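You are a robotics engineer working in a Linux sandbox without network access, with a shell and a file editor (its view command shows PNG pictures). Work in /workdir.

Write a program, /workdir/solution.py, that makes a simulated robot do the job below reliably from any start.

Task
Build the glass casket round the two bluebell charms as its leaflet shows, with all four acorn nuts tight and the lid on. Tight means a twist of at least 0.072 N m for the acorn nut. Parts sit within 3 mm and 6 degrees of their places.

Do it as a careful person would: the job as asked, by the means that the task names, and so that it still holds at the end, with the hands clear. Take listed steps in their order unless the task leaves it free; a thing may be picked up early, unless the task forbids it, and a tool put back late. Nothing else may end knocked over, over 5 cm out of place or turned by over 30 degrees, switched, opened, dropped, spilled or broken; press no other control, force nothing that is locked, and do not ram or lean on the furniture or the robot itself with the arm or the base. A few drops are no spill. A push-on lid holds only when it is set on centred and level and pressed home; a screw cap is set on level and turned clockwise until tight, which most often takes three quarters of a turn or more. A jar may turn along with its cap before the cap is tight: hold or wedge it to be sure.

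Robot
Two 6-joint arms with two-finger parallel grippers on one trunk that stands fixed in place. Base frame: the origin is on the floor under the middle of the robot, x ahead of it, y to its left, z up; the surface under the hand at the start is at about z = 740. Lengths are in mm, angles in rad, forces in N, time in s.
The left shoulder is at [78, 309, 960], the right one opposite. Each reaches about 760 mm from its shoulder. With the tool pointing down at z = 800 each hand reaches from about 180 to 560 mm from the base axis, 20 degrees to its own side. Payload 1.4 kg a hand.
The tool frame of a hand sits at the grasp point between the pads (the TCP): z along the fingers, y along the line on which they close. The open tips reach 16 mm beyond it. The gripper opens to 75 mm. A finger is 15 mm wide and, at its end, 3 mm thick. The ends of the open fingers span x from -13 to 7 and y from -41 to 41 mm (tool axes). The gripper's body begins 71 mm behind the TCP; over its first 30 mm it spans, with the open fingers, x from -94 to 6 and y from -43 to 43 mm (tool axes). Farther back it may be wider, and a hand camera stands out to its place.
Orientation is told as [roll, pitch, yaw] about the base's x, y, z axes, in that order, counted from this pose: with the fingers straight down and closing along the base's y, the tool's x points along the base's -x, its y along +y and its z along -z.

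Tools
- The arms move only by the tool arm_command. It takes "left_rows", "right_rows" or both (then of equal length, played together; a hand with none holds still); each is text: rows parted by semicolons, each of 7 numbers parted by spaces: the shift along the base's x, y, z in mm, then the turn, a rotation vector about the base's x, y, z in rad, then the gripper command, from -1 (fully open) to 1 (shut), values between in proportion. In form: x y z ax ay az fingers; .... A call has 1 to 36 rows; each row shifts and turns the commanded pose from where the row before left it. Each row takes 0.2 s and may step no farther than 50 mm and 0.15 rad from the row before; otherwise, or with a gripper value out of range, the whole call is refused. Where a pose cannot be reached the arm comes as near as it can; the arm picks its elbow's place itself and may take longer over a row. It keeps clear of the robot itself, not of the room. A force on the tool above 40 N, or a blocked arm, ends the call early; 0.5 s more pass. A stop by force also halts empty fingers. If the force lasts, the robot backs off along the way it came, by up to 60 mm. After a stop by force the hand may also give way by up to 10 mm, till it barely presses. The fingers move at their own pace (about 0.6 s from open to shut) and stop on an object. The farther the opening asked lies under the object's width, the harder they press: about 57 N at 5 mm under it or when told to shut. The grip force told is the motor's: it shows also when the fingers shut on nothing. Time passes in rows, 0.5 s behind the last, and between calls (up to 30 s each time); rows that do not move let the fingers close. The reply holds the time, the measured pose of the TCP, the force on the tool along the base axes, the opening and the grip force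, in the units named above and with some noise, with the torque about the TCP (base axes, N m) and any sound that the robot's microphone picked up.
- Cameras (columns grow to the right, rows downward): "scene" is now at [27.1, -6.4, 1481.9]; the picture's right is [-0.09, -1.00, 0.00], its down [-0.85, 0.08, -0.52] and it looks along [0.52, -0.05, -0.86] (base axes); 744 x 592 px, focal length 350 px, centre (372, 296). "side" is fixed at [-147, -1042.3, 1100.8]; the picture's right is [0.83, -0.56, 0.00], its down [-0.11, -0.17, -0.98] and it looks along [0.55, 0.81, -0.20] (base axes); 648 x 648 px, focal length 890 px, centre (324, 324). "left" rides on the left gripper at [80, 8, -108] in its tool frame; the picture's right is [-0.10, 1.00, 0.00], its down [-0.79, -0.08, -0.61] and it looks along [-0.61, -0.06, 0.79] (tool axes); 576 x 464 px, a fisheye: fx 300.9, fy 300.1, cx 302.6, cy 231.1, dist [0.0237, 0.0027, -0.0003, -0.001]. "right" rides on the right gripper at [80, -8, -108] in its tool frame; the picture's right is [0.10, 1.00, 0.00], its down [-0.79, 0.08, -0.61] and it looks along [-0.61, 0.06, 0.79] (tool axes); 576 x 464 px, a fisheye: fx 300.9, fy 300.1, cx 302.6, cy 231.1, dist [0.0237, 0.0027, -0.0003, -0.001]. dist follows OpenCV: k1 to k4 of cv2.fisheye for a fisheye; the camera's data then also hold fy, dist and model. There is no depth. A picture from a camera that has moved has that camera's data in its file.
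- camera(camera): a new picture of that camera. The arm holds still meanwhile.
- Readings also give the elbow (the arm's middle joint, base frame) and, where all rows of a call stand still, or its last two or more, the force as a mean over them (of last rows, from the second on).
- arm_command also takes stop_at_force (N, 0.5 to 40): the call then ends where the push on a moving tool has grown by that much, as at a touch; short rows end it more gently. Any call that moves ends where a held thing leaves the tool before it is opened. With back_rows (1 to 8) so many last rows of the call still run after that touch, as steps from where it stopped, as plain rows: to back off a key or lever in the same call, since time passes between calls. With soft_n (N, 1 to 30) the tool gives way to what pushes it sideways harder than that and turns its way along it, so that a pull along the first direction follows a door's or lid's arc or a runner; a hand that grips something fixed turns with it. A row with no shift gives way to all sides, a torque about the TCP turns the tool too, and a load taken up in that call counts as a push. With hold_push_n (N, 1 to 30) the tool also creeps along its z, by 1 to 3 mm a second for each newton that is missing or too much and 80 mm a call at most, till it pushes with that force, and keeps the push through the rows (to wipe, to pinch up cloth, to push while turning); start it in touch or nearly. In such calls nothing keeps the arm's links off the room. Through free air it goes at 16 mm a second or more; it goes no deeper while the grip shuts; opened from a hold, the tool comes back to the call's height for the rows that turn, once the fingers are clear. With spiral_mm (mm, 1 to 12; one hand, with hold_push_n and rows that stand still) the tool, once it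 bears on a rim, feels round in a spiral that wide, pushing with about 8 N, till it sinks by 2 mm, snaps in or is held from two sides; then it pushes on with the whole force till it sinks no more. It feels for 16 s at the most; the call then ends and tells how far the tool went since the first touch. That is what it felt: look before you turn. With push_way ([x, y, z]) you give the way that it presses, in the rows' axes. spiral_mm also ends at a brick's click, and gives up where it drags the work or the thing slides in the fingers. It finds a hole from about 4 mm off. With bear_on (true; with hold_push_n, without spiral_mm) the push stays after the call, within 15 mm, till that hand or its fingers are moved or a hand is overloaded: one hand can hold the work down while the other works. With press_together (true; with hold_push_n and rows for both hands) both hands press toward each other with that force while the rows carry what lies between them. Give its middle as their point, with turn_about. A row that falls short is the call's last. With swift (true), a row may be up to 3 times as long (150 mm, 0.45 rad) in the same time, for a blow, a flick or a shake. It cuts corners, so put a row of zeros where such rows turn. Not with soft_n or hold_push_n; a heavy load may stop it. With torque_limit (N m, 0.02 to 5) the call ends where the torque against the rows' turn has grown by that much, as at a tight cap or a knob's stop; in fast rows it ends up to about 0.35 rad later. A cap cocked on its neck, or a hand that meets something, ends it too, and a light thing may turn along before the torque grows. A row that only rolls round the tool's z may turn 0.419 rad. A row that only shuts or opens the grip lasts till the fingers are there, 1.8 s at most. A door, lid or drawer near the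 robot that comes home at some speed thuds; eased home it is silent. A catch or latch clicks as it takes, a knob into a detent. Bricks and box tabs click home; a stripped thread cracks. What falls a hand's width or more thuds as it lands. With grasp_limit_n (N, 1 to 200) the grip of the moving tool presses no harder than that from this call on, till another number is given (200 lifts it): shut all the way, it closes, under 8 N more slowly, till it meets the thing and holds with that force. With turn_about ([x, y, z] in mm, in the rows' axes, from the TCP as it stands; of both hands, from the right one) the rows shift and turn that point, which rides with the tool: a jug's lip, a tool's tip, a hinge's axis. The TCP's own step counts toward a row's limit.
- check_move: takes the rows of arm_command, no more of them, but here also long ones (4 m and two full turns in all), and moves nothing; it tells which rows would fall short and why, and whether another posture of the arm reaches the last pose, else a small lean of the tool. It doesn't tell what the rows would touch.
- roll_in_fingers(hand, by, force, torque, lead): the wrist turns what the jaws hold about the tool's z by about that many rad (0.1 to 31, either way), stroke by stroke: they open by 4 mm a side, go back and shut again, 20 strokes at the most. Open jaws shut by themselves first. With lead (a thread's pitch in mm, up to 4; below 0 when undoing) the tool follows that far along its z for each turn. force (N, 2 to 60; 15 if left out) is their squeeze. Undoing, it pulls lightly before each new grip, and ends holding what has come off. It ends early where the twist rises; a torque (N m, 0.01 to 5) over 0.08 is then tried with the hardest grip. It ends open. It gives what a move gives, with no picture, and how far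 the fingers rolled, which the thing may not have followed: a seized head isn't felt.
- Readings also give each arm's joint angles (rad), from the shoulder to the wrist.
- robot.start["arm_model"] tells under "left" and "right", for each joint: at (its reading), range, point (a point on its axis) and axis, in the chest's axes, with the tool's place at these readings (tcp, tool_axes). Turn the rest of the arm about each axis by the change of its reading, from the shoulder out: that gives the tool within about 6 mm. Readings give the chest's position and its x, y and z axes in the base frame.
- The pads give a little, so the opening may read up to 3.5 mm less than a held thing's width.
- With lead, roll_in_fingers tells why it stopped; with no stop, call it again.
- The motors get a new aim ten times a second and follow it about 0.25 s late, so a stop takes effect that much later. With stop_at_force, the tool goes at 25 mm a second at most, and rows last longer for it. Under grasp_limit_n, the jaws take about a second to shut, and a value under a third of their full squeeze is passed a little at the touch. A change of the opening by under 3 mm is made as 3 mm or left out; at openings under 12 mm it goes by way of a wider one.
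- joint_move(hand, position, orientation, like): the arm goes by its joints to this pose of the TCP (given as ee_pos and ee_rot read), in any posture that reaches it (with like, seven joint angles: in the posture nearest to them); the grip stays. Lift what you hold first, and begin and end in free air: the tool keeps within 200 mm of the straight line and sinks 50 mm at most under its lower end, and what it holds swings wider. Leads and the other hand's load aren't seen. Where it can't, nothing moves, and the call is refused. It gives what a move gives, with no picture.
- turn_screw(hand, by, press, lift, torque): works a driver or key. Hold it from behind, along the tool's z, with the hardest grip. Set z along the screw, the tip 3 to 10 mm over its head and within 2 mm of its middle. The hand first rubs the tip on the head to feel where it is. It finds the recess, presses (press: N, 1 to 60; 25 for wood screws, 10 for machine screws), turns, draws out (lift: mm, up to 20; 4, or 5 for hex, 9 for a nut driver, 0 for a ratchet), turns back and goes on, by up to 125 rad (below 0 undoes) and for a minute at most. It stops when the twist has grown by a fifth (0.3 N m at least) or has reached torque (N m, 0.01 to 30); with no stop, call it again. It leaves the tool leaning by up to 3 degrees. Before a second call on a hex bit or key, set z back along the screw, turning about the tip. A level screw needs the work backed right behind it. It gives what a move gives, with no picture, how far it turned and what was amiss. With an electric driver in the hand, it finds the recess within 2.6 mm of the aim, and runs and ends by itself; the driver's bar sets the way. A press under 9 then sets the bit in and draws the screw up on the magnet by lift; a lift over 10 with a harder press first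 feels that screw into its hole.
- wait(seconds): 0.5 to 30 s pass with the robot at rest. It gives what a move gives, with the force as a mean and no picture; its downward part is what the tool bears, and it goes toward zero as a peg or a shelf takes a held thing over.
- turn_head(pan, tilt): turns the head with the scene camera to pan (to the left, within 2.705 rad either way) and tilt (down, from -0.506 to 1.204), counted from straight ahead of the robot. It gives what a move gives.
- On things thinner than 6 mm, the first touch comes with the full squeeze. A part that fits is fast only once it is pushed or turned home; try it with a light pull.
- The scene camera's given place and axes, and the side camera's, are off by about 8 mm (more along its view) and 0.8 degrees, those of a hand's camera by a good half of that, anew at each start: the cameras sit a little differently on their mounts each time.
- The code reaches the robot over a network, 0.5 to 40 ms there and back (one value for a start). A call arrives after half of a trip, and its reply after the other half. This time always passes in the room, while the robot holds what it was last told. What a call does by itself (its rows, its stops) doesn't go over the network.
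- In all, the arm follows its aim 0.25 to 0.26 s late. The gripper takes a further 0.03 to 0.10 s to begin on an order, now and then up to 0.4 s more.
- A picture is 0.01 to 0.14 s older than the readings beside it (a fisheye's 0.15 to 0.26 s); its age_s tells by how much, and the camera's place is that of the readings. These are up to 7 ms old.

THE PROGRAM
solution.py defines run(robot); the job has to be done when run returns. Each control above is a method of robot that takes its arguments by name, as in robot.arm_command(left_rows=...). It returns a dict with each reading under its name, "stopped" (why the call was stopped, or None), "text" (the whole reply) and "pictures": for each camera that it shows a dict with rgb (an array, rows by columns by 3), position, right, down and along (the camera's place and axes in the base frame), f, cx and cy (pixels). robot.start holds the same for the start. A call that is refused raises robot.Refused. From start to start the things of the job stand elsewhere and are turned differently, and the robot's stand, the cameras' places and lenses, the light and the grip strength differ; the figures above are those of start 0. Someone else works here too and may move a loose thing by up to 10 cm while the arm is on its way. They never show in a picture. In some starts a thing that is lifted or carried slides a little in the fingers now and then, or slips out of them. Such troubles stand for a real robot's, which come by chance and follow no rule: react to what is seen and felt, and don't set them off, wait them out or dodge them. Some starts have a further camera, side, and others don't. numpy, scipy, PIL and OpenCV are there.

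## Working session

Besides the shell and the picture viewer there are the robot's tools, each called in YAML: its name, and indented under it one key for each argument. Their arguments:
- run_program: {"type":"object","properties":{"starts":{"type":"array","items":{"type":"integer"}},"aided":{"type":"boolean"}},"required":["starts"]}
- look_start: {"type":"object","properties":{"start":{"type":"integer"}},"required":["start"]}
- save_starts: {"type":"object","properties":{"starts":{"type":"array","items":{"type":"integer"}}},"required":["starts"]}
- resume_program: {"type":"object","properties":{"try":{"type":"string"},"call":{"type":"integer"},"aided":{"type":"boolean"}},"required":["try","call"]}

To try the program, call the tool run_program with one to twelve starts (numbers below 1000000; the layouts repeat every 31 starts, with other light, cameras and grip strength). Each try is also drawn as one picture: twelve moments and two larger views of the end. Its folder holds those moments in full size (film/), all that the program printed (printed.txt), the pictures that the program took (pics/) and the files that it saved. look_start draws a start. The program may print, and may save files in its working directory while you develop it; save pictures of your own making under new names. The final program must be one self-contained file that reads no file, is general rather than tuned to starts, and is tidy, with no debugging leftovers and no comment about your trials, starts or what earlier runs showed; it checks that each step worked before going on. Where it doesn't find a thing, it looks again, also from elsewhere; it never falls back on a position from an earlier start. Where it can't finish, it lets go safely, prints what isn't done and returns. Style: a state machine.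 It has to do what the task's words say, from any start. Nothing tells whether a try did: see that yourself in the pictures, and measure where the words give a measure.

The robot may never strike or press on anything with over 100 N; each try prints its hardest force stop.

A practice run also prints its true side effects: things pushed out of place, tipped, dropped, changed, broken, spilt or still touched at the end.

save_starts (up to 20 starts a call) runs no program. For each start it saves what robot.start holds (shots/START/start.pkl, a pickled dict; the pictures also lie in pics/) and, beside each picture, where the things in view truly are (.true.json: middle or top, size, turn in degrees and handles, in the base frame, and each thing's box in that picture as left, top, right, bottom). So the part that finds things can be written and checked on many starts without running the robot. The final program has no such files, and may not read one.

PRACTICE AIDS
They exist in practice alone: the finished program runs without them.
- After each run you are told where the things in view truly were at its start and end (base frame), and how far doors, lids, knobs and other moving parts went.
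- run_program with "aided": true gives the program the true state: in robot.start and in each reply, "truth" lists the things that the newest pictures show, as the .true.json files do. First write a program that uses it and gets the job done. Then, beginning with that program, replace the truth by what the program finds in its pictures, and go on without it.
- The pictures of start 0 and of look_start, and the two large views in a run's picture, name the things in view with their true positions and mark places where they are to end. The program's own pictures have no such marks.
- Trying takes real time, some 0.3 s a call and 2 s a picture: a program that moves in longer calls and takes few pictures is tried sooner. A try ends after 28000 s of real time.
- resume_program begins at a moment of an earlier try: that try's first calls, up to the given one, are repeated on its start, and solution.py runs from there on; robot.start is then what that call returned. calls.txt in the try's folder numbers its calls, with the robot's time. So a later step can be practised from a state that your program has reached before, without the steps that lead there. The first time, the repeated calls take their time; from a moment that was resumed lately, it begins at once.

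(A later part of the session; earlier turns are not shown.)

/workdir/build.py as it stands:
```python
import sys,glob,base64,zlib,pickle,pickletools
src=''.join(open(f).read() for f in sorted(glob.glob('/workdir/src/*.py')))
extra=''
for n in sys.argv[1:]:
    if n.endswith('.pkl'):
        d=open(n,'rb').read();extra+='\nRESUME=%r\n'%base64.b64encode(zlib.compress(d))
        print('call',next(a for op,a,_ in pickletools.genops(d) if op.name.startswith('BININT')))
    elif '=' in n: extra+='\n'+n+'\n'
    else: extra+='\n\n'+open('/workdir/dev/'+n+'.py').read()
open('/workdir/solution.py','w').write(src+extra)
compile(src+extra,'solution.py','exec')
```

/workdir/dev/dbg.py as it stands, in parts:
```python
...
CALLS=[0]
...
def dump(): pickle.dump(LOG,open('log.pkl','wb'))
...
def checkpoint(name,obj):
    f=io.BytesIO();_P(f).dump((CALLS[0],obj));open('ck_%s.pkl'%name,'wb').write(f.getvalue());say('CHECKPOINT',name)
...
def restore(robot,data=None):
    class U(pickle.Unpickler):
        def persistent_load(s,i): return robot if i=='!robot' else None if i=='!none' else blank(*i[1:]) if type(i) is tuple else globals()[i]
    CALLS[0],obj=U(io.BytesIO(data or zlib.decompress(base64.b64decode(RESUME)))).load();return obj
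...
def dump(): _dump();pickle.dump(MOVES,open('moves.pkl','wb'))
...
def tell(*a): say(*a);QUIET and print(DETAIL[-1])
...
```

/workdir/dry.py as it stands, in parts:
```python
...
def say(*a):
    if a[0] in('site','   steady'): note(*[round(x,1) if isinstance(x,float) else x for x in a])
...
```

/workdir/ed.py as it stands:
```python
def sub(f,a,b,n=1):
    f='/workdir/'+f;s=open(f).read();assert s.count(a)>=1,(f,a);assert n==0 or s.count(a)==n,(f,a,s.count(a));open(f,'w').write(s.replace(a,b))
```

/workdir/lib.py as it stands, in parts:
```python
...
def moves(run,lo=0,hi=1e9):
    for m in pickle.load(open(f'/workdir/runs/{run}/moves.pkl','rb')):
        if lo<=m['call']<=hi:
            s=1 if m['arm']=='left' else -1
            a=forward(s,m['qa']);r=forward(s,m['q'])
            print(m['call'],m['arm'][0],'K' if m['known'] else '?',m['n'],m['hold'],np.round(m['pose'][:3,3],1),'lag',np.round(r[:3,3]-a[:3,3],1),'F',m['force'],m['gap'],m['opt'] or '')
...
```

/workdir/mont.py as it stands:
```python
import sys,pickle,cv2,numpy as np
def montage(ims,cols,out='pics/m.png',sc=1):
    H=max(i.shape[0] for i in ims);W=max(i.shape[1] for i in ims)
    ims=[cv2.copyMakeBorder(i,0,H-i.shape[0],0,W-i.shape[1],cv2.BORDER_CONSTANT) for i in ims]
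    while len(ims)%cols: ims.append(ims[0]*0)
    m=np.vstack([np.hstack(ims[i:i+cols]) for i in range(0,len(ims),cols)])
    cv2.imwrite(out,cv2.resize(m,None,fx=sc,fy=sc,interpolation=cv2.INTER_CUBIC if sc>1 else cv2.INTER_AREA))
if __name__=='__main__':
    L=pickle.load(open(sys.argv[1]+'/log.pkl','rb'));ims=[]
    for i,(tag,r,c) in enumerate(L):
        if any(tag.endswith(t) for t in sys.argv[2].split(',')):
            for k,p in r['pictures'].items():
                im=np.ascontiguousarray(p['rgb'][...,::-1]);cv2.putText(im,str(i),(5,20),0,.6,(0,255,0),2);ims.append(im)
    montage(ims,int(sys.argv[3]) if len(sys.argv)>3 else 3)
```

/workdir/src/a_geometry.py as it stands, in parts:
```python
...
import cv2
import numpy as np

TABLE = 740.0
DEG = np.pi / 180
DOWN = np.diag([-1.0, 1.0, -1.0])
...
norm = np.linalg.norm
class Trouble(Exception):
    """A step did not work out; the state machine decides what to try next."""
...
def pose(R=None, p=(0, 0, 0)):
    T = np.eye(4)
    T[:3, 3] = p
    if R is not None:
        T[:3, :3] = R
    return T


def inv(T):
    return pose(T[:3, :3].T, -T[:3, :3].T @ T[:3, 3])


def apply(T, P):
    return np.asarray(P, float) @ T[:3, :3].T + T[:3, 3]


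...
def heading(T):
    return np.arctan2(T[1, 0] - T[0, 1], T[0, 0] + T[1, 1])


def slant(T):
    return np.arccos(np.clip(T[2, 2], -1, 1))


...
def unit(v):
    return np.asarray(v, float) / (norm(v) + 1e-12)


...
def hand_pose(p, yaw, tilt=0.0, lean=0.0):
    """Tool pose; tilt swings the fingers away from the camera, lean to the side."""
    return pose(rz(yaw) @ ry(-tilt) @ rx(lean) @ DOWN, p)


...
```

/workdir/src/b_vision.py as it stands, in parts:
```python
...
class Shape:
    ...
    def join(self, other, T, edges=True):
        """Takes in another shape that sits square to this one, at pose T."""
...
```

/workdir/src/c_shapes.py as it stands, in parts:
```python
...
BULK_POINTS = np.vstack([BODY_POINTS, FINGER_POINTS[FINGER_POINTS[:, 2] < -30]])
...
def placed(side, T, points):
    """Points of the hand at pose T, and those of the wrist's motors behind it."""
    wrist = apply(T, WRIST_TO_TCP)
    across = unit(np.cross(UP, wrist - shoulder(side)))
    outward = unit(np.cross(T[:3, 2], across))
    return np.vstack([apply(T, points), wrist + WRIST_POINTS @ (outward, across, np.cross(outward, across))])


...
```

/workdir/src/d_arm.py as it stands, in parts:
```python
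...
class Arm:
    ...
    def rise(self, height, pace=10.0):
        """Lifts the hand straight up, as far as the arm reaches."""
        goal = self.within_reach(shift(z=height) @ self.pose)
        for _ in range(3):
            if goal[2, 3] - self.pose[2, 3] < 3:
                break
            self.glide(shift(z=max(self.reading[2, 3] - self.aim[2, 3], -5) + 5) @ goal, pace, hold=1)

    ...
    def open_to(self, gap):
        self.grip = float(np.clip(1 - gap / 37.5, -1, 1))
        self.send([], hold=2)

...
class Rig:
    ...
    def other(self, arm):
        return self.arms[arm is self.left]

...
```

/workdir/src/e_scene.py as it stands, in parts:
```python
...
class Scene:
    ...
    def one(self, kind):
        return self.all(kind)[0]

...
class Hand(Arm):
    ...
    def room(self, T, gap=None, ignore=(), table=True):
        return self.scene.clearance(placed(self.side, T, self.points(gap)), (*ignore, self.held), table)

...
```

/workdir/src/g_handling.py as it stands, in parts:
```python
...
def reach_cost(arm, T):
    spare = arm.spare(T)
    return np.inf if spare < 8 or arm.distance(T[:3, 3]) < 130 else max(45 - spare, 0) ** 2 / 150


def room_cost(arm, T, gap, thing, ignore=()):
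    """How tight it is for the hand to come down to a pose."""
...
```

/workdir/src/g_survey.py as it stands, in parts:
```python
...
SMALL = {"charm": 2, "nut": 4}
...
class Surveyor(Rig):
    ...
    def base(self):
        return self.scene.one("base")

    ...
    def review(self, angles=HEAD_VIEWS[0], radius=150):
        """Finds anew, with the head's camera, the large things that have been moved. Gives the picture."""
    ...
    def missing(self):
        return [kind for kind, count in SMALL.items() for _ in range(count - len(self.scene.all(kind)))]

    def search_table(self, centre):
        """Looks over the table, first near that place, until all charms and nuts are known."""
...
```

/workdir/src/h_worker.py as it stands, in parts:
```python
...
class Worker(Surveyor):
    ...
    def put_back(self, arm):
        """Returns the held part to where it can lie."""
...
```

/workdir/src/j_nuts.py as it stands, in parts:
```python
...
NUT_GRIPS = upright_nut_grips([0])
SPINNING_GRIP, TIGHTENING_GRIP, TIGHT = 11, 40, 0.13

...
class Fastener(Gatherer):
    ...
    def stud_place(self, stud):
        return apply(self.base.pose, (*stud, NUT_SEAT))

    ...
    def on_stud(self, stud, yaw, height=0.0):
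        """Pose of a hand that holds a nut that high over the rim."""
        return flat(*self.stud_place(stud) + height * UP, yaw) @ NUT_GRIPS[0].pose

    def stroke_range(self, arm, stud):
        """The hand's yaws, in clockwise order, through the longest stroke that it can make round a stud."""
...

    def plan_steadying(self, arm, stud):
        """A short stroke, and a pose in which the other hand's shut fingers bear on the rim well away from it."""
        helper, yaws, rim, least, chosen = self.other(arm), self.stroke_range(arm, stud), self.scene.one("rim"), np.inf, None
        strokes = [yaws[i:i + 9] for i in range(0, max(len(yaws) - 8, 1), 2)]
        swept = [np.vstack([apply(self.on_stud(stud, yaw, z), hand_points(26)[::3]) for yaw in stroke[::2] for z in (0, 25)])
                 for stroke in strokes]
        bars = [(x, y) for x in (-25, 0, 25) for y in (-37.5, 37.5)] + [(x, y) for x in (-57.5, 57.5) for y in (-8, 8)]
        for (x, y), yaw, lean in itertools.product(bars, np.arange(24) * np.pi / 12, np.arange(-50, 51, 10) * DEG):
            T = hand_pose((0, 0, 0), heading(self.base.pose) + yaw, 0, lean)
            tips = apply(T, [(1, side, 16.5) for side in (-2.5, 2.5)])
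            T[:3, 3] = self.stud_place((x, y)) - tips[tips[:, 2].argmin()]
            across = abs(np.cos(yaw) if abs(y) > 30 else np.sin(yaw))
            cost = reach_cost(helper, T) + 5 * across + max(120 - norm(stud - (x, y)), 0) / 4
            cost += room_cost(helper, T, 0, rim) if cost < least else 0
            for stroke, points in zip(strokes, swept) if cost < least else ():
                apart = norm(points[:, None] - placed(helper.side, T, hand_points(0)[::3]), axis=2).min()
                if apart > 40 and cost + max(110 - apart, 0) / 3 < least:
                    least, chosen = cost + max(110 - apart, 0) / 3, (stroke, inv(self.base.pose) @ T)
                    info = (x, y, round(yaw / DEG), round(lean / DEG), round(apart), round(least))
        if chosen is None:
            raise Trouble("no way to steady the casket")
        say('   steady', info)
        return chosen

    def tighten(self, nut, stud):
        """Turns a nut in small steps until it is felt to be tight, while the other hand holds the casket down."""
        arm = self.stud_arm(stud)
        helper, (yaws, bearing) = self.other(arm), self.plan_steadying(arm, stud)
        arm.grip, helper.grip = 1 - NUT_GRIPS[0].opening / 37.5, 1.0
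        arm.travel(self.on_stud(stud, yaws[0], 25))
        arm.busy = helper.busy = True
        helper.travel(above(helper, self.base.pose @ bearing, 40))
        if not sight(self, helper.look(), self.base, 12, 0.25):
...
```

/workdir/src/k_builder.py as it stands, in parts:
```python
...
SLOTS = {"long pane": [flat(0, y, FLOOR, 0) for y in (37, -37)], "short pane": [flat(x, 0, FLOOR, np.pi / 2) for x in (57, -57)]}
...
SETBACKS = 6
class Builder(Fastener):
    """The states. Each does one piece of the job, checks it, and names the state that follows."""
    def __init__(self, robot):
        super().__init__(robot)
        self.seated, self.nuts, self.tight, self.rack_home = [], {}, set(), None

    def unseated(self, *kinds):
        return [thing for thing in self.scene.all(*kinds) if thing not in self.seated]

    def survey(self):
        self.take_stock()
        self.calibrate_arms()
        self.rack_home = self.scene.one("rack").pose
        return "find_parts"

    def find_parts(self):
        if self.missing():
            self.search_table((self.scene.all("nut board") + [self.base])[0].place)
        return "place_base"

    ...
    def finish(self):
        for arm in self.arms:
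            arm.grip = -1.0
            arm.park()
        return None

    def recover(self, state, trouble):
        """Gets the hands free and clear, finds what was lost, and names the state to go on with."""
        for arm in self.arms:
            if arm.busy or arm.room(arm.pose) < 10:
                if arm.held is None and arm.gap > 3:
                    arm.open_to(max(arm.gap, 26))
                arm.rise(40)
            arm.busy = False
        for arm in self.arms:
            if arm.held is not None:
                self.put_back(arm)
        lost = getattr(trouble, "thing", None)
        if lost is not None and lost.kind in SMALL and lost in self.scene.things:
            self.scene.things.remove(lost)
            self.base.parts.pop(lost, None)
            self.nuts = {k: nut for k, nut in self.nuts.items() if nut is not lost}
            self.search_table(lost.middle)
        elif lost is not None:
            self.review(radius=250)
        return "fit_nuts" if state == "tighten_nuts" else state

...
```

View /workdir/pics/m.png

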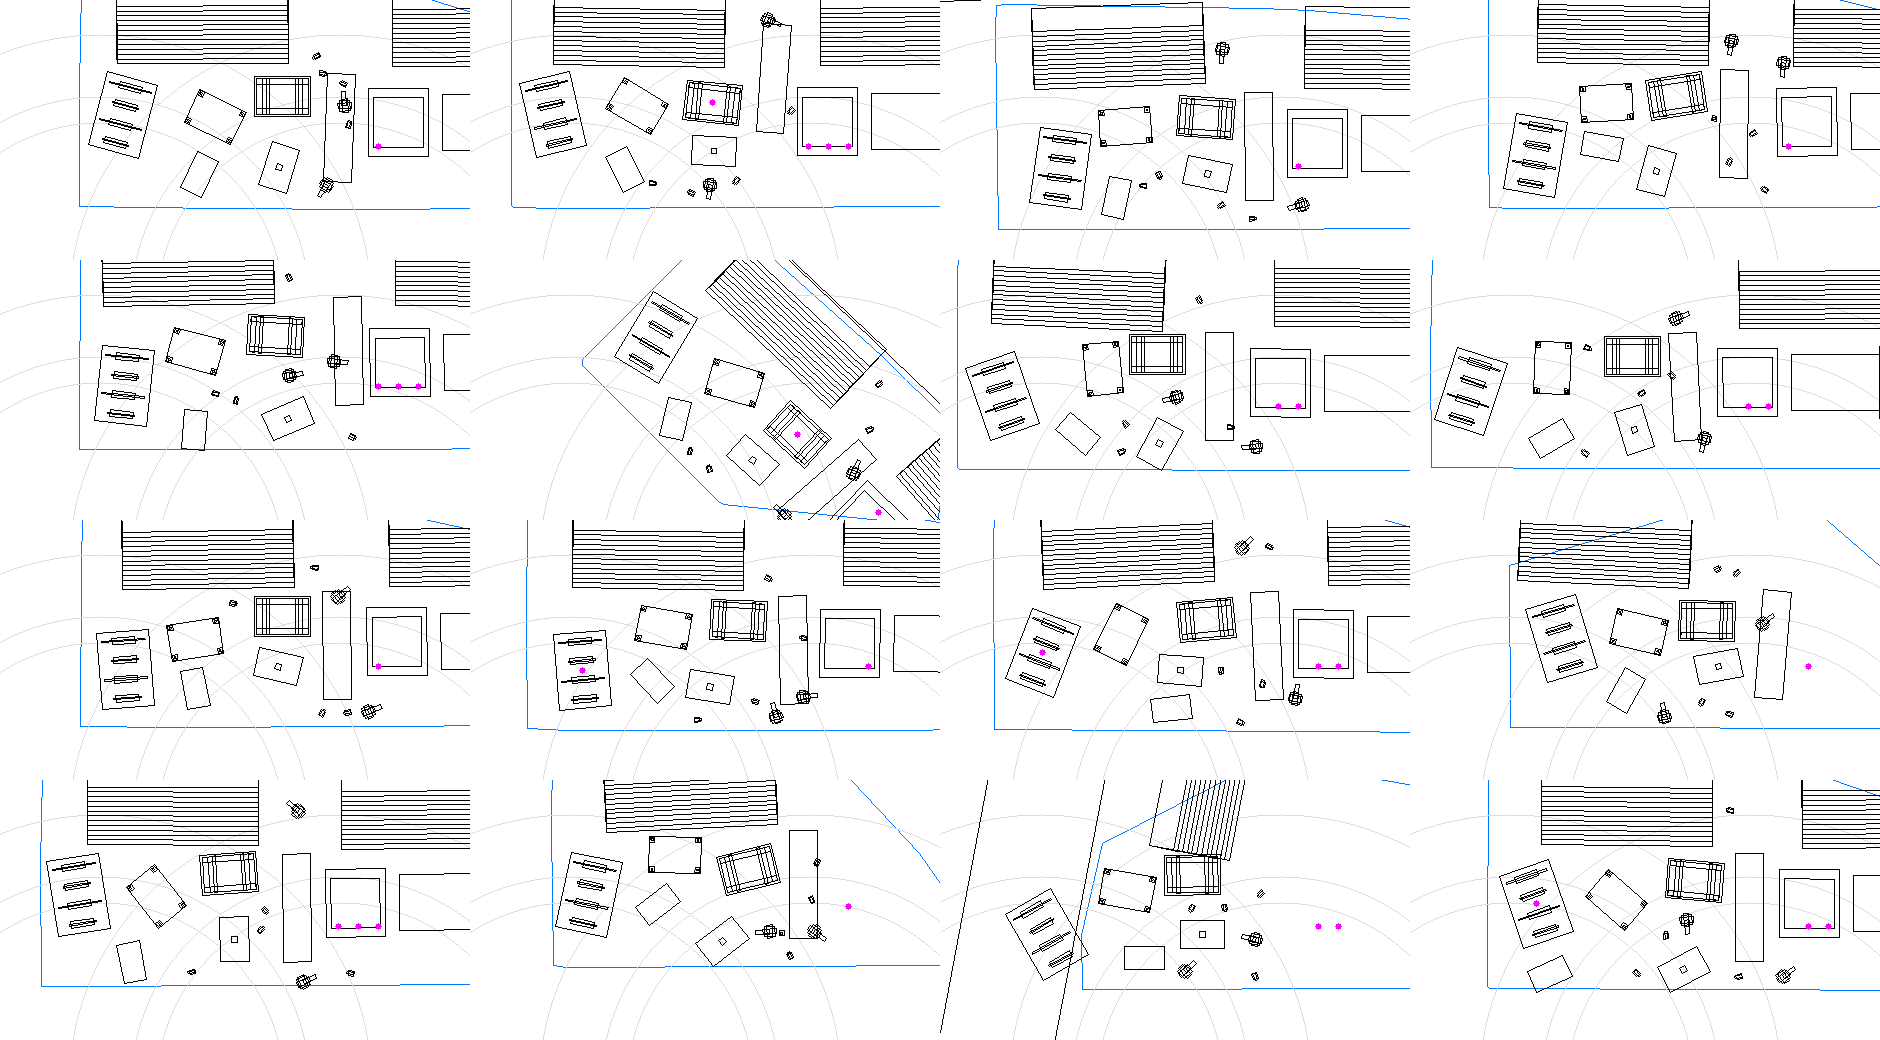

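```bash
cd /workdir; export OMP_NUM_THREADS=1; python3 - <<'E'
from ed import sub
s=open('src/j_nuts.py').read()
a=s.index("    def plan_steadying");b=s.index("    def tighten(")
s=s[:a]+'''    def plan_steadying(self, arm, stud):
        """A short stroke, and a pose in which the other hand's shut fingers bear on the rim well away from it."""
        helper, yaws, poses = self.other(arm), self.stroke_range(arm, stud), []
        strokes = [yaws[i:i + 9] for i in range(0, max(len(yaws) - 8, 1), 2)]
        swept = [cKDTree(np.vstack([placed(arm.side, self.on_stud(stud, yaw, z), BULK_POINTS) for yaw in stroke[::4] for z in (0, 25)]))
                 for stroke in strokes]
        for (x, y), yaw, lean in itertools.product(RIM_BARS, np.arange(24) * np.pi / 12, np.arange(-50, 51, 10) * DEG):
            T = hand_pose((0, 0, 0), heading(self.base.pose) + yaw, 0, lean)
            tips = apply(T, [(1, side, 16.5) for side in (-2.5, 2.5)])
            T[:3, 3] = self.stud_place((x, y)) - tips[tips[:, 2].argmin()]
            if norm(stud - (x, y)) > 90 and T[:2, 2] @ unit((self.stud_place(stud) - T[:3, 3])[:2]) > 0.3:
                askew = abs(np.cos(yaw) if abs(y) > 30 else np.sin(yaw))
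                poses.append((reach_cost(helper, T) + 5 * askew + max(120 - norm(stud - (x, y)), 0) / 4, T))
        chosen, least = None, np.inf
        for cost, T in sorted(poses, key=lambda entry: entry[0]):
            if cost >= least:
                break
            apart = [tree.query(placed(helper.side, T, BULK_POINTS))[0].min() for tree in swept]
            cost += max(110 - max(apart), 0) / 3 + room_cost(helper, T, 0, self.scene.one("rim"))
            if max(apart) > 40 and cost < least:
                chosen, least = (strokes[np.argmax(apart)], inv(self.base.pose) @ T), cost
                info = (chosen[1][:2, 3].round(), round(slant(T @ pose(DOWN)) / DEG), round(max(apart)), round(least))
        if chosen is None:
            raise Trouble("no way to steady the casket")
        say('   steady', info)
        return chosen

'''+s[b:]
s=s.replace('''SPINNING_GRIP, TIGHTENING''','''RIM_BARS = [(x, y) for x in (-25, 0, 25) for y in (-37.5, 37.5)] + [(x, y) for x in (-57.5, 57.5) for y in (-8, 8)]
SPINNING_GRIP, TIGHTENING''')
open('src/j_nuts.py','w').write(s)
sub('src/a_geometry.py',"import numpy as np\n","import numpy as np\nfrom scipy.spatial import cKDTree\n")
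E
timeout 570 python3 dry.py 0 3 2 4 5 6 7 8
```

```text
0 [14s] site (370.0 10.0 740.0 yaw 90.0 slant 0.0) 6.0 cushion:l t5 c3 >(376 168) base:r t14 c2 >(370 10) cushion:l t5 c0 | charm:r t0 c6 | charm:r t14 c11 | longP:l t0 c0 | shortP:l t0 c0 | shortP:l t0 c2 | RACK c5 [-60.  15.   0.] longP:l t0 c0 | RACK c0 [ 60. -15.   0.] nut:r t40 c14 >(345 144) nut:r t40 c17 >(359 192) nut:r t40 c14 >(415 162) rim:r t0 c1 | nut:l t45 c7 up >(352 192) nut:l t0 c4 n31| nut:l t-25 c8 up >(352 144) nut:l t0 c9 n33| nut:r t0 c8 >(345 -216) nut:r t-29 c7 up >(352 -216) nut:r t0 c4 n31| nut:l t35 c3 >(348 -209) nut:r t-35 c6 up >(352 -216) nut:r t0 c10 n33|    steady (array([-66., -15.]), 50, 94, 10)    steady (array([69.,  9.]), 50, 89, 13)    steady (array([ 68., -13.]), 50, 97, 10)    steady (array([-69.,   9.]), 50, 91, 12) lid:r t0 c0
3 [12s] site (370.0 10.0 740.0 yaw 90.0 slant 0.0) 10.2 lid:r t0 c5 >(460 -144) cushion:r t25 c9 >(376 -408) base:l t14 c2 >(370 10) cushion:r t5 c0 | charm:r t45 c17 | charm:r t45 c21 >(364 -408) charm:r t0 c6 | longP:l t0 c0 | longP:l t0 c0 | shortP:l t0 c0 | shortP:l t5 c0 | rim:r t0 c5 | nut:r t-25 c8 up >(352 -132) nut:r t0 c10 n33| nut:r t-25 c17 up >(352 -132) nut:r t0 c4 n31| nut:r t20 c4 up >(352 144) nut:l t0 c9 n33| nut:r t20 c11 >(352 151) nut:r t40 c18 up >(352 144) nut:l t0 c4 n31|    steady (array([-69.,  -9.]), 50, 89, 13)    steady (array([66., 15.]), 50, 94, 10)    steady (array([69., -9.]), 50, 91, 12)    steady (array([-68.,  13.]), 50, 97, 10) lid:r t0 c0
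2 [9s] site (340.0 80.0 740.0 yaw 0.0 slant 0.0) 9.0 cushion:r t5 c4 >(328 -516) nut:l t0 c0 >(297 -39) base:l t0 c0 >(340 80) cushion:r t5 c0 | charm:r t0 c7 | charm:r t45 c31 >(304 -96) charm:l t0 c6 | longP:l t0 c0 | longP:l t0 c0 | shortP:l t0 c0 | shortP:l t0 c0 | rim:r t0 c0 | nut:l t35 c11 up >(388 360) nut:l t0 c12 n33| nut:l t-35 c7 up >(388 360) nut:l t0 c4 n33| nut:r t-35 c6 up >(304 -36) nut:l t0 c7 n33| nut:r t-35 c6 up >(304 -36) nut:l t0 c4 n31|    steady (array([-32., -46.]), 50, 81, 17) TROUBLE tighten_nuts no way to steady the casket
4 [18s] site (410.0 0.0 740.0 yaw 90.0 slant 0.0) 44.9 cushion:r t10 c7 >(424 -408) nut:r t10 c2 >(393 -276) base:l t25 c4 >(410 0) cushion:r t5 c0 | charm:r t0 c6 | charm:r t14 c12 | longP:l t0 c0 | shortP:l t0 c0 | shortP:l t14 c2 | RACK c3 [-40.   0.   0.] longP:l t10 c2 | RACK c0 [40.  0.  0.] RAKE nut c42 rim:r t29 c11 | nut:r t-35 c7 up >(400 -324) nut:r t0 c4 n31| nut:r t-25 c9 up >(400 -276) nut:r t0 c4 n31| nut:l t-35 c6 up >(400 132) nut:l t0 c4 n31| nut:r t45 c11 >(393 132) nut:l t-25 c12 up >(400 132) nut:l t0 c4 n31|    steady (array([-69.,  -9.]), 50, 95, 11)    steady (array([68., 13.]), 50, 96, 10)    steady (array([69., -9.]), 50, 94, 11)    steady (array([-68.,  13.]), 50, 97, 10) lid:r t0 c0
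5 [19s] site (330.0 -60.0 740.0 yaw 45.0 slant 0.0) 18.9 lid:r t-14 c9 >(412 -540) nut:r t0 c1 >(297 -204) nut:r t0 c1 >(408 -150) base:r t0 c0 >(330 -60) cushion:l t5 c0 | charm:r t0 c8 | TROUBLE fit_charms no rake
6 [32s] site (370.0 -10.0 740.0 yaw 90.0 slant 0.0) 8.2 lid:r t0 c5 >(376 -420) base:l t0 c0 >(370 -10) cushion:l t5 c0 | charm:r t0 c6 | charm:r t0 c7 | longP:l t0 c0 | shortP:l t0 c0 | shortP:l t5 c1 | longP:l t0 c3 | RAKE nut c10 rim:l t45 c7 | nut:l t20 c2 >(345 132) nut:l t-29 c6 up >(352 132) nut:l t0 c4 n31| nut:r t-35 c16 up >(352 -228) nut:r t0 c4 n31| nut:l t-29 c7 up >(352 132) nut:l t0 c10 n33| nut:r t40 c12 up >(352 -228) nut:r t0 c9 n33|    steady (array([-68., -13.]), 50, 98, 9)    steady (array([69.,  9.]), 50, 92, 12)    steady (array([ 66., -15.]), 50, 93, 10)    steady (array([-69.,   9.]), 50, 88, 13) lid:r t0 c0
7 [24s] site (370.0 10.0 740.0 yaw 90.0 slant 0.0) 6.0 lid:r t0 c5 >(376 -420) base:l t0 c0 >(370 10) cushion:l t5 c0 | charm:r t0 c9 | RAKE charm c14 charm:r t45 c26 >(400 156) charm:l t0 c6 | longP:l t0 c0 | shortP:l t0 c0 | longP:l t0 c0 | shortP:l t5 c0 | nut:l t40 c14 >(345 168) rim:r t45 c7 | nut:l t-35 c6 up >(352 168) nut:l t0 c4 n31| nut:l t-35 c5 up >(352 144) nut:l t0 c9 n33| nut:l t45 c10 up >(340 -156) nut:r t0 c4 n31| nut:r t45 c16 up >(352 -216) nut:r t0 c10 n33|    steady (array([-66., -15.]), 50, 94, 10)    steady (array([69.,  9.]), 50, 89, 13)    steady (array([ 68., -13.]), 50, 97, 10)    steady (array([-69.,   9.]), 50, 91, 12) lid:r t0 c0
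8 [10s] site (370.0 10.0 740.0 yaw 90.0 slant 0.0) 7.5 cushion:r t14 c7 >(376 -468) base:l t0 c0 >(370 10) cushion:r t5 c0 | charm:r t0 c6 | charm:r t29 c15 | longP:l t0 c0 | longP:l t0 c0 | shortP:l t0 c0 | shortP:l t5 c0 | nut:r t45 c23 >(345 -132) rim:r t0 c1 | nut:r t-29 c7 up >(352 -180) nut:r t0 c4 n31| nut:r t-25 c10 up >(352 -180) nut:r t0 c10 n33| nut:r t-25 c10 up >(340 132) nut:l t0 c4 n31| nut:r t45 c18 up >(340 132) nut:l t0 c9 n33|    steady (array([-66., -15.]), 50, 94, 10)    steady (array([69.,  9.]), 50, 89, 13)    steady (array([ 68., -13.]), 50, 97, 10)    steady (array([-69.,   9.]), 50, 91, 12) lid:r t0 c0
```

```bash
cd /workdir; python3 - <<'E'
from ed import sub
f='src/k_builder.py'
sub(f,"""        self.seated, self.nuts, self.tight, self.rack_home = [], {}, set(), None
""","""        self.seated, self.nuts, self.tight, self.rack_home = [], {}, set(), None
        self.setbacks, self.lost, self.interrupted = 0, [], None

    def step(self, state):
        try:
            return getattr(self, state)()
        except (Trouble, self.robot.Refused) as trouble:
            print("%s: %s" % (state, trouble))
            if isinstance(trouble, Lost):
                self.lost.append(trouble.thing)
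            if state != "recover":
                self.interrupted = state
            self.setbacks += 1
            return None if state == "give_up" else "recover" if self.setbacks <= SETBACKS else "give_up"
""")
s=open('/workdir/'+f).read()
a=s.index("    def recover(")
s=s[:a]+'''    def clear_hands(self):
        for arm in self.arms:
            if arm.busy or arm.room(arm.pose) < 10:
                if arm.held is None and arm.gap > 3:
                    arm.open_to(max(arm.gap, 26))
                arm.rise(40)
            arm.busy = False
        for arm in self.arms:
            if arm.held is not None:
                self.put_back(arm)

    def recover(self):
        """Gets the hands free and clear, and finds again what was lost."""
        self.clear_hands()
        while self.lost:
            thing = self.lost.pop()
            if thing.kind not in SMALL:
                self.review(radius=250)
            elif thing in self.scene.things:
                self.scene.things.remove(thing)
                self.base.parts.pop(thing, None)
                self.nuts = {k: nut for k, nut in self.nuts.items() if nut is not thing}
                self.search_table(thing.middle)
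        if self.interrupted != "survey" and self.missing():
            self.search_table(self.base.place)
        return "fit_nuts" if self.interrupted == "tighten_nuts" else self.interrupted

    def give_up(self):
        lacking = [thing.kind for thing in self.unseated("cushion", "charm", *SLOTS, "rim", "nut", "lid")] + self.missing()
        print("Not done. Not in place: %s. Nuts tight: %d of 4." % (", ".join(lacking) or "nothing", len(self.tight)))
        self.clear_hands()
        return self.finish()


def run(robot):
    builder, state = Builder(robot), "survey"
    while state is not None:
        state = builder.step(state)
'''
open('/workdir/'+f,'w').write(s)
E
cat > dev/main.py <<'E'
STOP_AT=globals().get('STOP_AT');START_AT=globals().get('START_AT')
_print=print
def print(*a):
    if a and not str(a[0]).startswith('['): tell(*a)
    else: _print(*a)
@guarded
def run(robot):
    if 'RESUME' in globals(): w,state=restore(robot);state=START_AT or state;w.setbacks=0
    else: w,state=Builder(robot),'survey';pickle.dump(robot.last_truth,open('truth0.pkl','wb'))
    t0=time.time()
    while state is not None and state!=STOP_AT:
        say('STATE',state,round(time.time()-t0),getattr(w,'reply',{}).get('time'))
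        state=w.step(state)
        checkpoint('%04d_%s'%(CALLS[0],state),(w,state))
        if w.setbacks>MAXSET: break
    tell('END',state,'setbacks',w.setbacks,'tight',len(w.tight),'seated',len(w.seated))
E
python3 build.py dbg QUIET=True MAXSET=4 main; cat dev/dbg.py | grep -n "print" | head -20
```

```text
2:np.set_printoptions(precision=2, suppress=True, linewidth=170)
5:def say(*a): print('[%d]'%CALLS[0],*[np.round(x,2) if isinstance(x,(float,np.floating)) else x for x in a])
61:        except Exception: print(traceback.format_exc()[-600:])
83:    if not QUIET: print(line)
84:def tell(*a): say(*a);QUIET and print(DETAIL[-1])
```

run_program:
  starts: [3,8,0,6]
  aided: true

```text
start 3: the program ran to its end; ended at 859 s after 419 calls; force stops 0; side effects: none; picture: runs/031_start3/film.png
truly, at the start (base frame, mm): casket base middle [569.0, 60.0, 773.0], turned 93.0 degrees; velvet cushion middle [460.0, 72.0, 746.0], turned 80.0 degrees; bluebell charm middle [715.0, -251.0, 746.0], turned 82.0 degrees; bluebell charm middle [660.0, -382.0, 746.0], turned 86.0 degrees; long pane middle [509.0, 225.0, 771.0], turned -100.0 degrees; short pane middle [462.0, 233.0, 771.0], turned -100.0 degrees; long pane middle [414.0, 241.0, 771.0], turned -100.0 degrees; short pane middle [367.0, 249.0, 771.0], turned -100.0 degrees; casket rim middle [586.0, -115.0, 759.0], turned -81.0 degrees; casket lid middle [398.0, -65.0, 753.0], turned 165.0 degrees; acorn nut middle [422.0, -248.0, 754.0], turned 59.0 degrees; acorn nut middle [353.0, -335.0, 747.0], turned 147.0 degrees; acorn nut middle [492.0, -306.0, 746.0], turned -142.0 degrees; acorn nut middle [530.0, -209.0, 749.0], turned 82.0 degrees; acorn board middle [514.0, -260.0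, 744.0], turned -92.0 degrees; fluted bead middle [460.0, -395.0, 752.0], turned 0.0 degrees
truly, at the end (base frame, mm): casket base middle [373.0, 0.0, 773.0], turned 88.0 degrees; velvet cushion middle [374.0, 0.0, 758.0], turned -92.0 degrees; bluebell charm middle [370.0, 27.0, 768.0], turned 87.0 degrees; bluebell charm middle [365.0, -24.0, 768.0], turned 92.0 degrees; long pane middle [509.0, 225.0, 771.0], turned -100.0 degrees; short pane middle [462.0, 233.0, 771.0], turned -100.0 degrees; long pane middle [414.0, 241.0, 771.0], turned -100.0 degrees; short pane middle [367.0, 249.0, 771.0], turned -100.0 degrees; casket rim middle [586.0, -115.0, 759.0], turned -81.0 degrees; casket lid middle [365.0, -416.0, 753.0], turned 118.0 degrees; acorn nut middle [422.0, -248.0, 754.0], turned 59.0 degrees; acorn nut middle [353.0, -335.0, 747.0], turned 147.0 degrees; acorn nut middle [492.0, -306.0, 746.0], turned -142.0 degrees; acorn nut middle [530.0, -209.0, 749.0], turned 82.0 degrees; fluted bead middle [460.0, -395.0, 752.0], turned 0.0 degrees; spare green bead middle [515.0, -395.0, 758.0], turned 0.0 degrees
[164] fit_cushion: the cushion is not in its place
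[306] fit_charms: the charm is not in its place
[308] fit_charms: the charm is not where it was
[366] recover: not found: a charm
[419] recover: not found: a charm
[419] END recover setbacks 5 tight 0 seated 2

start 8: the program ran to its end; ended at 295 s after 123 calls; force stops 0; side effects: none; picture: runs/031_start8/film.png
truly, at the start (base frame, mm): casket base middle [528.0, 63.0, 773.0], turned -81.0 degrees; velvet cushion middle [405.0, 63.0, 746.0], turned 11.0 degrees; bluebell charm middle [640.0, -301.0, 754.0], turned -139.0 degrees; bluebell charm middle [350.0, -378.0, 746.0], turned -158.0 degrees; long pane middle [524.0, 243.0, 771.0], turned -86.0 degrees; short pane middle [476.0, 239.0, 771.0], turned -86.0 degrees; long pane middle [429.0, 236.0, 771.0], turned -86.0 degrees; short pane middle [381.0, 232.0, 771.0], turned -86.0 degrees; casket rim middle [585.0, -155.0, 759.0], turned -90.0 degrees; casket lid middle [459.0, -144.0, 753.0], turned 77.0 degrees; acorn nut middle [617.0, -33.0, 747.0], turned -16.0 degrees; acorn nut middle [344.0, -255.0, 747.0], turned 51.0 degrees; acorn nut middle [345.0, -317.0, 747.0], turned -167.0 degrees; acorn nut middle [707.0, -235.0, 747.0], turned 177.0 degrees; acorn board middle [510.0, -295.0, 744.0], turned -90.0 degrees; fluted bead middle [460.0, -395.0, 752.0], turned 0.0 degrees
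truly, at the end (base frame, mm): casket base middle [371.0, 4.0, 773.0], turned -92.0 degrees; velvet cushion middle [370.0, -475.0, 746.0], turned -121.0 degrees; bluebell charm middle [640.0, -301.0, 754.0], turned -139.0 degrees; bluebell charm middle [350.0, -378.0, 746.0], turned -158.0 degrees; long pane middle [524.0, 243.0, 771.0], turned -86.0 degrees; short pane middle [476.0, 239.0, 771.0], turned -86.0 degrees; long pane middle [429.0, 236.0, 771.0], turned -86.0 degrees; short pane middle [381.0, 232.0, 771.0], turned -86.0 degrees; casket rim middle [585.0, -155.0, 759.0], turned -90.0 degrees; casket lid middle [459.0, -144.0, 753.0], turned 77.0 degrees; acorn nut middle [617.0, -33.0, 747.0], turned -16.0 degrees; acorn nut middle [344.0, -255.0, 747.0], turned 51.0 degrees; acorn nut middle [345.0, -317.0, 747.0], turned -167.0 degrees; acorn nut middle [707.0, -235.0, 747.0], turned 177.0 degrees; pane board middle [453.0, 238.0, 750.0], turned -86.0 degrees; rim board middle [585.0, -155.0, 748.0], turned -90.0 degrees
[81] place_base: the right arm was stopped: stopped in row 7 (right hand): the held thing left the tool; the commanded pose is now the measured one
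[84] recover: the cushion slipped out of the fingers
[113] fit_cushion: the cushion is not where it was
[118] fit_cushion: the cushion is not where it was
[123] fit_cushion: the cushion is not where it was
[123] END recover setbacks 5 tight 0 seated 0

start 0: the program ran to its end; ended at 1545 s after 883 calls; force stops 0; side effects: none; picture: runs/031_start0/film.png
truly, at the start (base frame, mm): casket base middle [533.0, 13.0, 773.0], turned -116.0 degrees; velvet cushion middle [390.0, 52.0, 746.0], turned 155.0 degrees; bluebell charm middle [571.0, -310.0, 754.0], turned -86.0 degrees; bluebell charm middle [356.0, -260.0, 749.0], turned 58.0 degrees; long pane middle [608.0, 225.0, 771.0], turned -105.0 degrees; short pane middle [562.0, 237.0, 771.0], turned -105.0 degrees; long pane middle [516.0, 250.0, 771.0], turned -105.0 degrees; short pane middle [469.0, 263.0, 771.0], turned -105.0 degrees; casket rim middle [585.0, -155.0, 759.0], turned -90.0 degrees; casket lid middle [408.0, -147.0, 753.0], turned -18.0 degrees; acorn nut middle [617.0, -306.0, 755.0], turned 154.0 degrees; acorn nut middle [685.0, -240.0, 747.0], turned -150.0 degrees; acorn nut middle [642.0, -256.0, 747.0], turned -6.0 degrees; acorn nut middle [515.0, -321.0, 755.0], turned 73.0 degrees; acorn board middle [506.0, -298.0, 744.0], turned -92.0 degrees; fluted bead middle [460.0, -395.0, 752.0], turned 0.0 degrees
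truly, at the end (base frame, mm): casket base middle [371.0, 16.0, 773.0], turned -85.0 degrees; velvet cushion middle [372.0, 16.0, 758.0], turned 95.0 degrees; bluebell charm middle [365.0, -10.0, 767.0], turned 93.0 degrees; bluebell charm middle [362.0, 42.0, 767.0], turned 90.0 degrees; long pane middle [335.0, 13.0, 775.0], turned -85.0 degrees; short pane middle [376.0, -41.0, 775.0], turned 5.0 degrees; long pane middle [408.0, 19.0, 775.0], turned -85.0 degrees; short pane middle [367.0, 73.0, 775.0], turned 4.0 degrees; casket rim middle [372.0, 16.0, 800.0], turned 95.0 degrees; casket lid middle [408.0, -147.0, 753.0], turned -18.0 degrees; acorn nut middle [339.0, -44.0, 811.0], turned 87.0 degrees; acorn nut middle [685.0, -240.0, 747.0], turned -150.0 degrees; acorn nut middle [647.0, -250.0, 746.0], turned 68.0 degrees; acorn nut middle [413.0, -38.0, 811.0], turned -127.0 degrees; rim board middle [585.0, -155.0, 748.0], turned -90.0 degrees; acorn board middle [499.0, -298.0, 744.0], turned -91.0 degrees
[307] fit_panes: the short pane is not in its place
[380] fit_panes: the short pane is not in its place
[426] fit_panes: the short pane is not in its place
[584] fit_nuts: the nut is not where it was
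[883] fit_nuts: the fingers missed the nut
[883] END recover setbacks 5 tight 0 seated 10

start 6: the program ran to its end; ended at 325 s after 145 calls; force stops 0; side effects: none; picture: runs/031_start6/film.png
truly, at the start (base frame, mm): casket base middle [554.0, 144.0, 773.0], turned -174.0 degrees; velvet cushion middle [392.0, 207.0, 746.0], turned 50.0 degrees; bluebell charm middle [359.0, -230.0, 746.0], turned 4.0 degrees; bluebell charm middle [481.0, -31.0, 746.0], turned 15.0 degrees; long pane middle [554.0, 419.0, 771.0], turned -71.0 degrees; short pane middle [509.0, 403.0, 771.0], turned -71.0 degrees; long pane middle [463.0, 387.0, 771.0], turned -71.0 degrees; short pane middle [418.0, 371.0, 771.0], turned -71.0 degrees; casket rim middle [590.0, 8.0, 759.0], turned -90.0 degrees; casket lid middle [367.0, 2.0, 753.0], turned -29.0 degrees; acorn nut middle [417.0, 88.0, 747.0], turned 129.0 degrees; acorn nut middle [347.0, 96.0, 747.0], turned 19.0 degrees; acorn nut middle [408.0, -176.0, 755.0], turned -4.0 degrees; acorn nut middle [726.0, -98.0, 747.0], turned -55.0 degrees; glass pearl middle [460.0, -345.0, 755.0], turned 0.0 degrees; faceted bead middle [460.0, -295.0, 758.0], turned 0.0 degrees
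truly, at the end (base frame, mm): casket base middle [378.0, -8.0, 773.0], turned -92.0 degrees; velvet cushion middle [390.0, 43.0, 783.0], turned -56.0 degrees; bluebell charm middle [359.0, -230.0, 746.0], turned 4.0 degrees; bluebell charm middle [481.0, -31.0, 746.0], turned 15.0 degrees; long pane middle [554.0, 419.0, 771.0], turned -71.0 degrees; short pane middle [509.0, 403.0, 771.0], turned -71.0 degrees; long pane middle [463.0, 387.0, 771.0], turned -71.0 degrees; short pane middle [418.0, 371.0, 771.0], turned -71.0 degrees; casket rim middle [590.0, 8.0, 759.0], turned -90.0 degrees; casket lid middle [370.0, -390.0, 753.0], turned 178.0 degrees; acorn nut middle [417.0, 88.0, 747.0], turned 129.0 degrees; acorn nut middle [347.0, 96.0, 747.0], turned 19.0 degrees; acorn nut middle [408.0, -176.0, 755.0], turned -4.0 degrees; acorn nut middle [726.0, -98.0, 747.0], turned -55.0 degrees; rim board middle [590.0, 8.0, 748.0], turned -90.0 degrees; pane board middle [486.0, 395.0, 750.0], turned -71.0 degrees
[124] fit_cushion: the fingers missed the cushion
[126] fit_cushion: the cushion is not where it was
[137] fit_cushion: the left arm was stopped: stopped in row 33 (left hand): the held thing left the tool; the commanded pose is now the measured one
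[139] recover: the cushion slipped out of the fingers
[145] fit_cushion: the cushion is not where it was
[145] END recover setbacks 5 tight 0 seated 0
```

```bash
cd /workdir; grep -v CHECKPOINT runs/031_start8/detail.txt | awk -F'[][]' '$2>=70' | cut -c1-170 | head -70; echo; grep -v CHECKPOINT runs/031_start6/detail.txt | awk -F'[][]' '$2>=112' | cut -c1-170 | head -50
```

```text
[70]    study r charm 0.11 (701.4 -218.9 740.0 yaw 61.5 slant 0.0) [ 711. -222.]
[70]    study r nut 1.21 (716.9 -220.9 746.4 yaw -179.9 slant 90.0) [ 711. -222.]
[72]    study r charm 0.05 (705.0 -224.6 746.5 yaw -149.4 slant 24.4) [ 710. -221.]
[72]    study r nut 1.08 (719.0 -216.9 746.4 yaw 178.7 slant 90.0) [ 710. -221.]
[72] STATE place_base 190 183.3
[72] site (370.0 10.0 740.0 yaw 90.0 slant 0.0) 6.02
[72] take cushion right tilt 15 cost 7.21 (399.9 73.5 739.8 yaw -167.0 slant 0.0) -> (376.0 -468.0 740.0 yaw 60.0 slant 0.0)
[74] sight right cushion True (0.48 0.55 0.48 | 0.00 0.00 0.18) 2 2
[81] STOP arm_command stopped in row 7 (right hand): the held thing left the tool; the commanded pose is now the measured one
[81] place_base: the right arm was stopped: stopped in row 7 (right hand): the held thing left the tool; the commanded pose is now the measured one
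[81] STATE recover 220 208.6
[84] recover: the cushion slipped out of the fingers
[84] STATE recover 229 220.1
[88]    review cushion -0.27 0.23 (105.00 -36.50 0.00 | -0.28 0.29 -1.46)
[88]    review lid 0.94 0.94 (0.00 -0.50 0.00 | 0.00 0.00 -0.74)
[88]    review base 0.94 0.94 (0.00 -0.50 0.00 | 0.00 0.00 -2.53)
[88]    review rack 0.75 0.75 (-1.00 0.00 0.00 | 0.00 0.00 0.03)
[88]    review rim 0.82 0.82 (-4.00 0.00 0.00 | 0.00 0.00 -0.69)
[88] STATE place_base 239 230.7
[88] take base left tilt 0 cost 0.0 (524.0 76.5 740.9 yaw 100.4 slant 0.0) -> (370.0 10.0 740.0 yaw 90.0 slant 0.0)
[90] sight left base True (0.84 -0.44 0.43 | 0.00 0.00 -0.33) 0 0
[101]    hold base 0.47 246 (-0.37 0.04 -0.45 | 0.17 -0.15 0.10)
[107]    down 4.01
[111] sight left base True (-1.40 0.12 1.47 | 0.00 0.00 -0.48) None 4
[111] STATE place_base 280 263.0
[111] STATE fit_cushion 280 263.0
[111] take cushion left tilt 5 cost 0.25 (403.5 73.4 770.3 yaw -167.7 slant 0.4) -> (369.1 9.7 753.1 yaw 89.4 slant 0.0)
[113] sight left cushion False (0.00 0.00 0.00 | 0.00 0.00 0.00) None None
[113] fit_cushion: the cushion is not where it was
[113] STATE recover 285 268.4
[116]    review cushion -0.05 0.23 (-50.00 -98.00 0.00 | -0.26 0.32 -11.74)
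[116]    review lid 0.93 0.93 (-0.50 0.00 0.00 | 0.00 0.00 -0.33)
[116]    review base 0.8 0.8 (-2.50 2.50 0.00 | 0.00 0.00 -2.48)
[116]    review rack 0.75 0.75 (-1.50 1.00 0.00 | 0.00 0.00 -0.03)
[116]    review rim 0.82 0.82 (-4.00 0.00 0.00 | 0.00 0.00 -0.69)
[116] STATE fit_cushion 292 275.2
[116] take cushion left tilt 5 cost 0.25 (403.5 73.4 770.3 yaw -167.7 slant 0.4) -> (369.1 9.7 753.1 yaw 89.4 slant 0.0)
[118] sight left cushion False (0.00 0.00 0.00 | 0.00 0.00 0.00) None None
[118] fit_cushion: the cushion is not where it was
[118] STATE recover 297 281.7
[121]    review cushion -0.05 0.23 (-50.00 -98.00 0.00 | -0.26 0.32 -11.74)
[121]    review lid 0.93 0.93 (-0.50 0.00 0.00 | 0.00 0.00 -0.33)
[121]    review base 0.8 0.8 (-3.00 4.50 0.00 | 0.00 0.00 3.20)
[121]    review rack 0.75 0.75 (-1.50 1.00 0.00 | 0.00 0.00 -0.03)
[121]    review rim 0.83 0.83 (-4.00 0.00 0.00 | 0.00 0.00 -0.69)
[121] STATE fit_cushion 304 288.8
[121] take cushion left tilt 5 cost 0.25 (403.5 73.4 770.3 yaw -167.7 slant 0.4) -> (369.1 9.7 753.1 yaw 89.4 slant 0.0)
[123] sight left cushion False (0.00 0.00 0.00 | 0.00 0.00 0.00) None None
[123] fit_cushion: the cushion is not where it was
[123] END recover setbacks 5 tight 0 seated 0

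[112]    down 2.64
[116] sight left base True (-0.47 0.47 1.80 | 0.00 0.00 0.16) None 3
[116] STATE place_base 266 256.9
[116] STATE fit_cushion 266 256.9
[116] take cushion left tilt 5 cost 0.25 (379.0 216.5 739.6 yaw 51.4 slant 0.0) -> (369.6 -1.1 753.4 yaw -90.1 slant 0.0)
[118] sight left cushion True (0.18 0.09 -0.21 | 0.00 0.00 -0.03) 2 2
[124] fit_cushion: the fingers missed the cushion
[124] STATE recover 280 274.1
[124] STATE fit_cushion 280 274.1
[124] take cushion left tilt 5 cost 0.25 (379.2 216.5 739.4 yaw 51.4 slant 0.0) -> (369.3 -0.9 752.6 yaw -90.0 slant 0.0)
[126] sight left cushion False (0.00 0.00 0.00 | 0.00 0.00 0.00) 2 2
[126] fit_cushion: the cushion is not where it was
[126] STATE recover 282 275.2
[129]    review cushion -0.35 0.87 (62.50 -38.50 0.00 | 0.00 0.00 1.82)
[129]    review lid 0.94 0.94 (-1.00 7.50 0.00 | 0.00 0.00 -0.33)
[129]    review base 0.95 0.95 (0.50 2.00 0.00 | 0.00 0.00 -2.17)
[129]    review rack 0.78 0.78 (0.00 0.00 0.00 | 0.00 0.00 -0.03)
[129]    review rim 0.78 0.79 (-4.00 -0.50 0.00 | 0.00 0.00 -1.46)
[129] STATE fit_cushion 288 280.7
[129] take cushion left tilt 5 cost 0.25 (441.7 178.0 739.4 yaw 53.2 slant 0.0) -> (369.3 -0.9 752.6 yaw -90.0 slant 0.0)
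[131] sight left cushion True (-0.21 0.15 0.02 | 0.00 0.00 -0.07) None 4
[137] STOP arm_command stopped in row 33 (left hand): the held thing left the tool; the commanded pose is now the measured one
[137] fit_cushion: the left arm was stopped: stopped in row 33 (left hand): the held thing left the tool; the commanded pose is now the measured one
[137] STATE recover 312 302.7
[139] recover: the cushion slipped out of the fingers
[139] STATE recover 318 310.6
[143]    review cushion -0.35 0.38 (-52.50 -123.00 0.00 | 0.04 0.50 68.62)
[143]    review lid 0.94 0.94 (-1.50 7.50 0.00 | 0.00 0.00 -1.10)
[143]    review base 0.7 0.7 (-1.50 0.00 0.00 | 0.00 0.00 0.38)
[143]    review rack 0.79 0.79 (0.00 0.00 0.00 | 0.00 0.00 -0.03)
[143]    review rim 0.79 0.79 (-4.00 -0.50 0.00 | 0.00 0.00 -1.46)
[143] STATE fit_cushion 326 318.9
[143] take cushion left tilt 5 cost 0.25 (441.6 175.4 767.3 yaw 52.6 slant 0.5) -> (369.3 -0.8 752.6 yaw -90.0 slant 0.0)
[145] sight left cushion False (0.00 0.00 0.00 | 0.00 0.00 0.00) None None
[145] fit_cushion: the cushion is not where it was
[145] END recover setbacks 5 tight 0 seated 0
```

```bash
cd /workdir; python3 - <<'E'
from lib import *
moves('031_start8',72,86);print();moves('031_start6',116,139)
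E
grep -h "SOUND" runs/031_*/detail.txt | head; sed -n '79,82p' runs/031_start8/calls.txt | cut -c1-300
```

```text
73 r K 22 2 [400.6  71.3 810.4] lag [ 2.1 -0.6  5.1] F [0.1 0.  0.9] 75.0 
75 r K 7 1 [397.2  73.8 764.3] lag [ 1.3 -0.3  2.7] F [-0.5 -1.7  0.6] 75.0 
76 r K 1 0 [397.2  73.9 764.6] lag [ 1.4 -0.3  0.3] F [-0.4  0.1 -0.2] 75.0 
77 r K 0 2 [397.8  74.4 766.2] lag [1.9 0.3 1.9] F [0.8 0.4 0.4] 57.5 {'grasp_limit_n': 14}
78 r K 7 1 [394.3  71.6 792.2] lag [-1.6 -2.5 -8.9] F [ 0.   0.4 -1.6] 57.5 
79 r K 1 1 [397.6  74.2 797.6] lag [-1.8 -2.7 -7.4] F [0.  0.1 0.1] 57.5 
81 r ? 45 2 [ 381.3 -465.2  815.5] lag [0. 0. 0.] F [ 0.3 -1.1  0.9] 39.8 
84 r K 45 2 [400.9  72.7 796.2] lag [1.9 0.2 5. ] F [1.2 0.2 0.7] 0.0 
85 r K 9 1 [399.5  71.2 835.1] lag [ 0.8 -1.6 -6. ] F [ 0.4  0.7 -0.4] 0.0 
86 r K 30 2 [ 201.6 -502.5  998.6] lag [ 0.9 -2.9 -1.5] F [ 1.3 -0.9  0.4] 0.0 

117 l K 15 2 [379.3 214.9 808. ] lag [ 0.6 -0.7  3.7] F [0.6 0.4 0.3] 75.0 
119 l K 7 1 [379.5 216.5 765.1] lag [ 1.  -0.5  3.6] F [ 0.3 -0.3  1.5] 75.0 
120 l K 1 1 [379.8 216.4 762.4] lag [ 1.3 -0.8  3.8] F [-0.6  0.8  0.7] 75.0 
121 l K 1 0 [378.9 216.7 763.2] lag [ 0.4 -0.3  0.7] F [ 0.1 -1.4 -0.7] 75.0 
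122 l K 0 2 [379.1 217.2 763.1] lag [0.7 0.2 0.6] F [0.2 0.4 0.4] 0.0 {'grasp_limit_n': 14}
123 l K 0 2 [378.5 217.3 762.6] lag [-0.   0.1  0.1] F [-0.5 -1.1  0.2] 74.2 
124 l K 7 1 [376.3 218.  809.7] lag [-2.2  1.  -3.1] F [-0.3 -0.1 -0.3] 74.2 
125 l K 1 2 [380.9 216.9 808.3] lag [1.9 0.6 4.2] F [-0.7 -0.7  0.7] 74.2 
127 l K 17 2 [201.3 501.4 997.8] lag [ 0.9  1.7 -2.3] F [ 0.7 -0.8 -0.8] 74.2 
130 l K 20 2 [442.7 180.3 807.1] lag [0.9 1.6 2.9] F [-1.8 -0.1  1. ] 74.2 
132 l K 7 1 [442.  175.9 766.1] lag [ 1.4 -0.6  3.9] F [0.  0.4 0.6] 74.2 
133 l K 1 1 [441.7 178.2 762. ] lag [1.3 0.3 3.7] F [-4.3  0.5  1. ] 74.2 
134 l K 1 0 [441.2 177.8 762.9] lag [ 0.6 -0.8  0.9] F [ 2.  -0.4 -0.6] 74.2 
135 l K 0 2 [440.6 178.5 763.1] lag [ 0. -0.  1.] F [ 0.  -0.2 -0.3] 57.6 {'grasp_limit_n': 14}
136 l K 7 1 [437.9 179.2 792.6] lag [-2.7  0.8 -5.7] F [ 0.3  0.2 -0.7] 57.6 
137 l ? 46 2 [383.   45.3 866. ] lag [0. 0. 0.] F [-4.7  4.9 -0.4] 36.8 
139 l K 30 2 [441.2 175.3 791. ] lag [ 0.1 -1.8  3.1] F [ 0.3 -0.4  0.9] 0.0 
79 198.4 s arm_command
80 206.3 s arm_command
81 208.6 s arm_command
82 209.6 s joint_move
```

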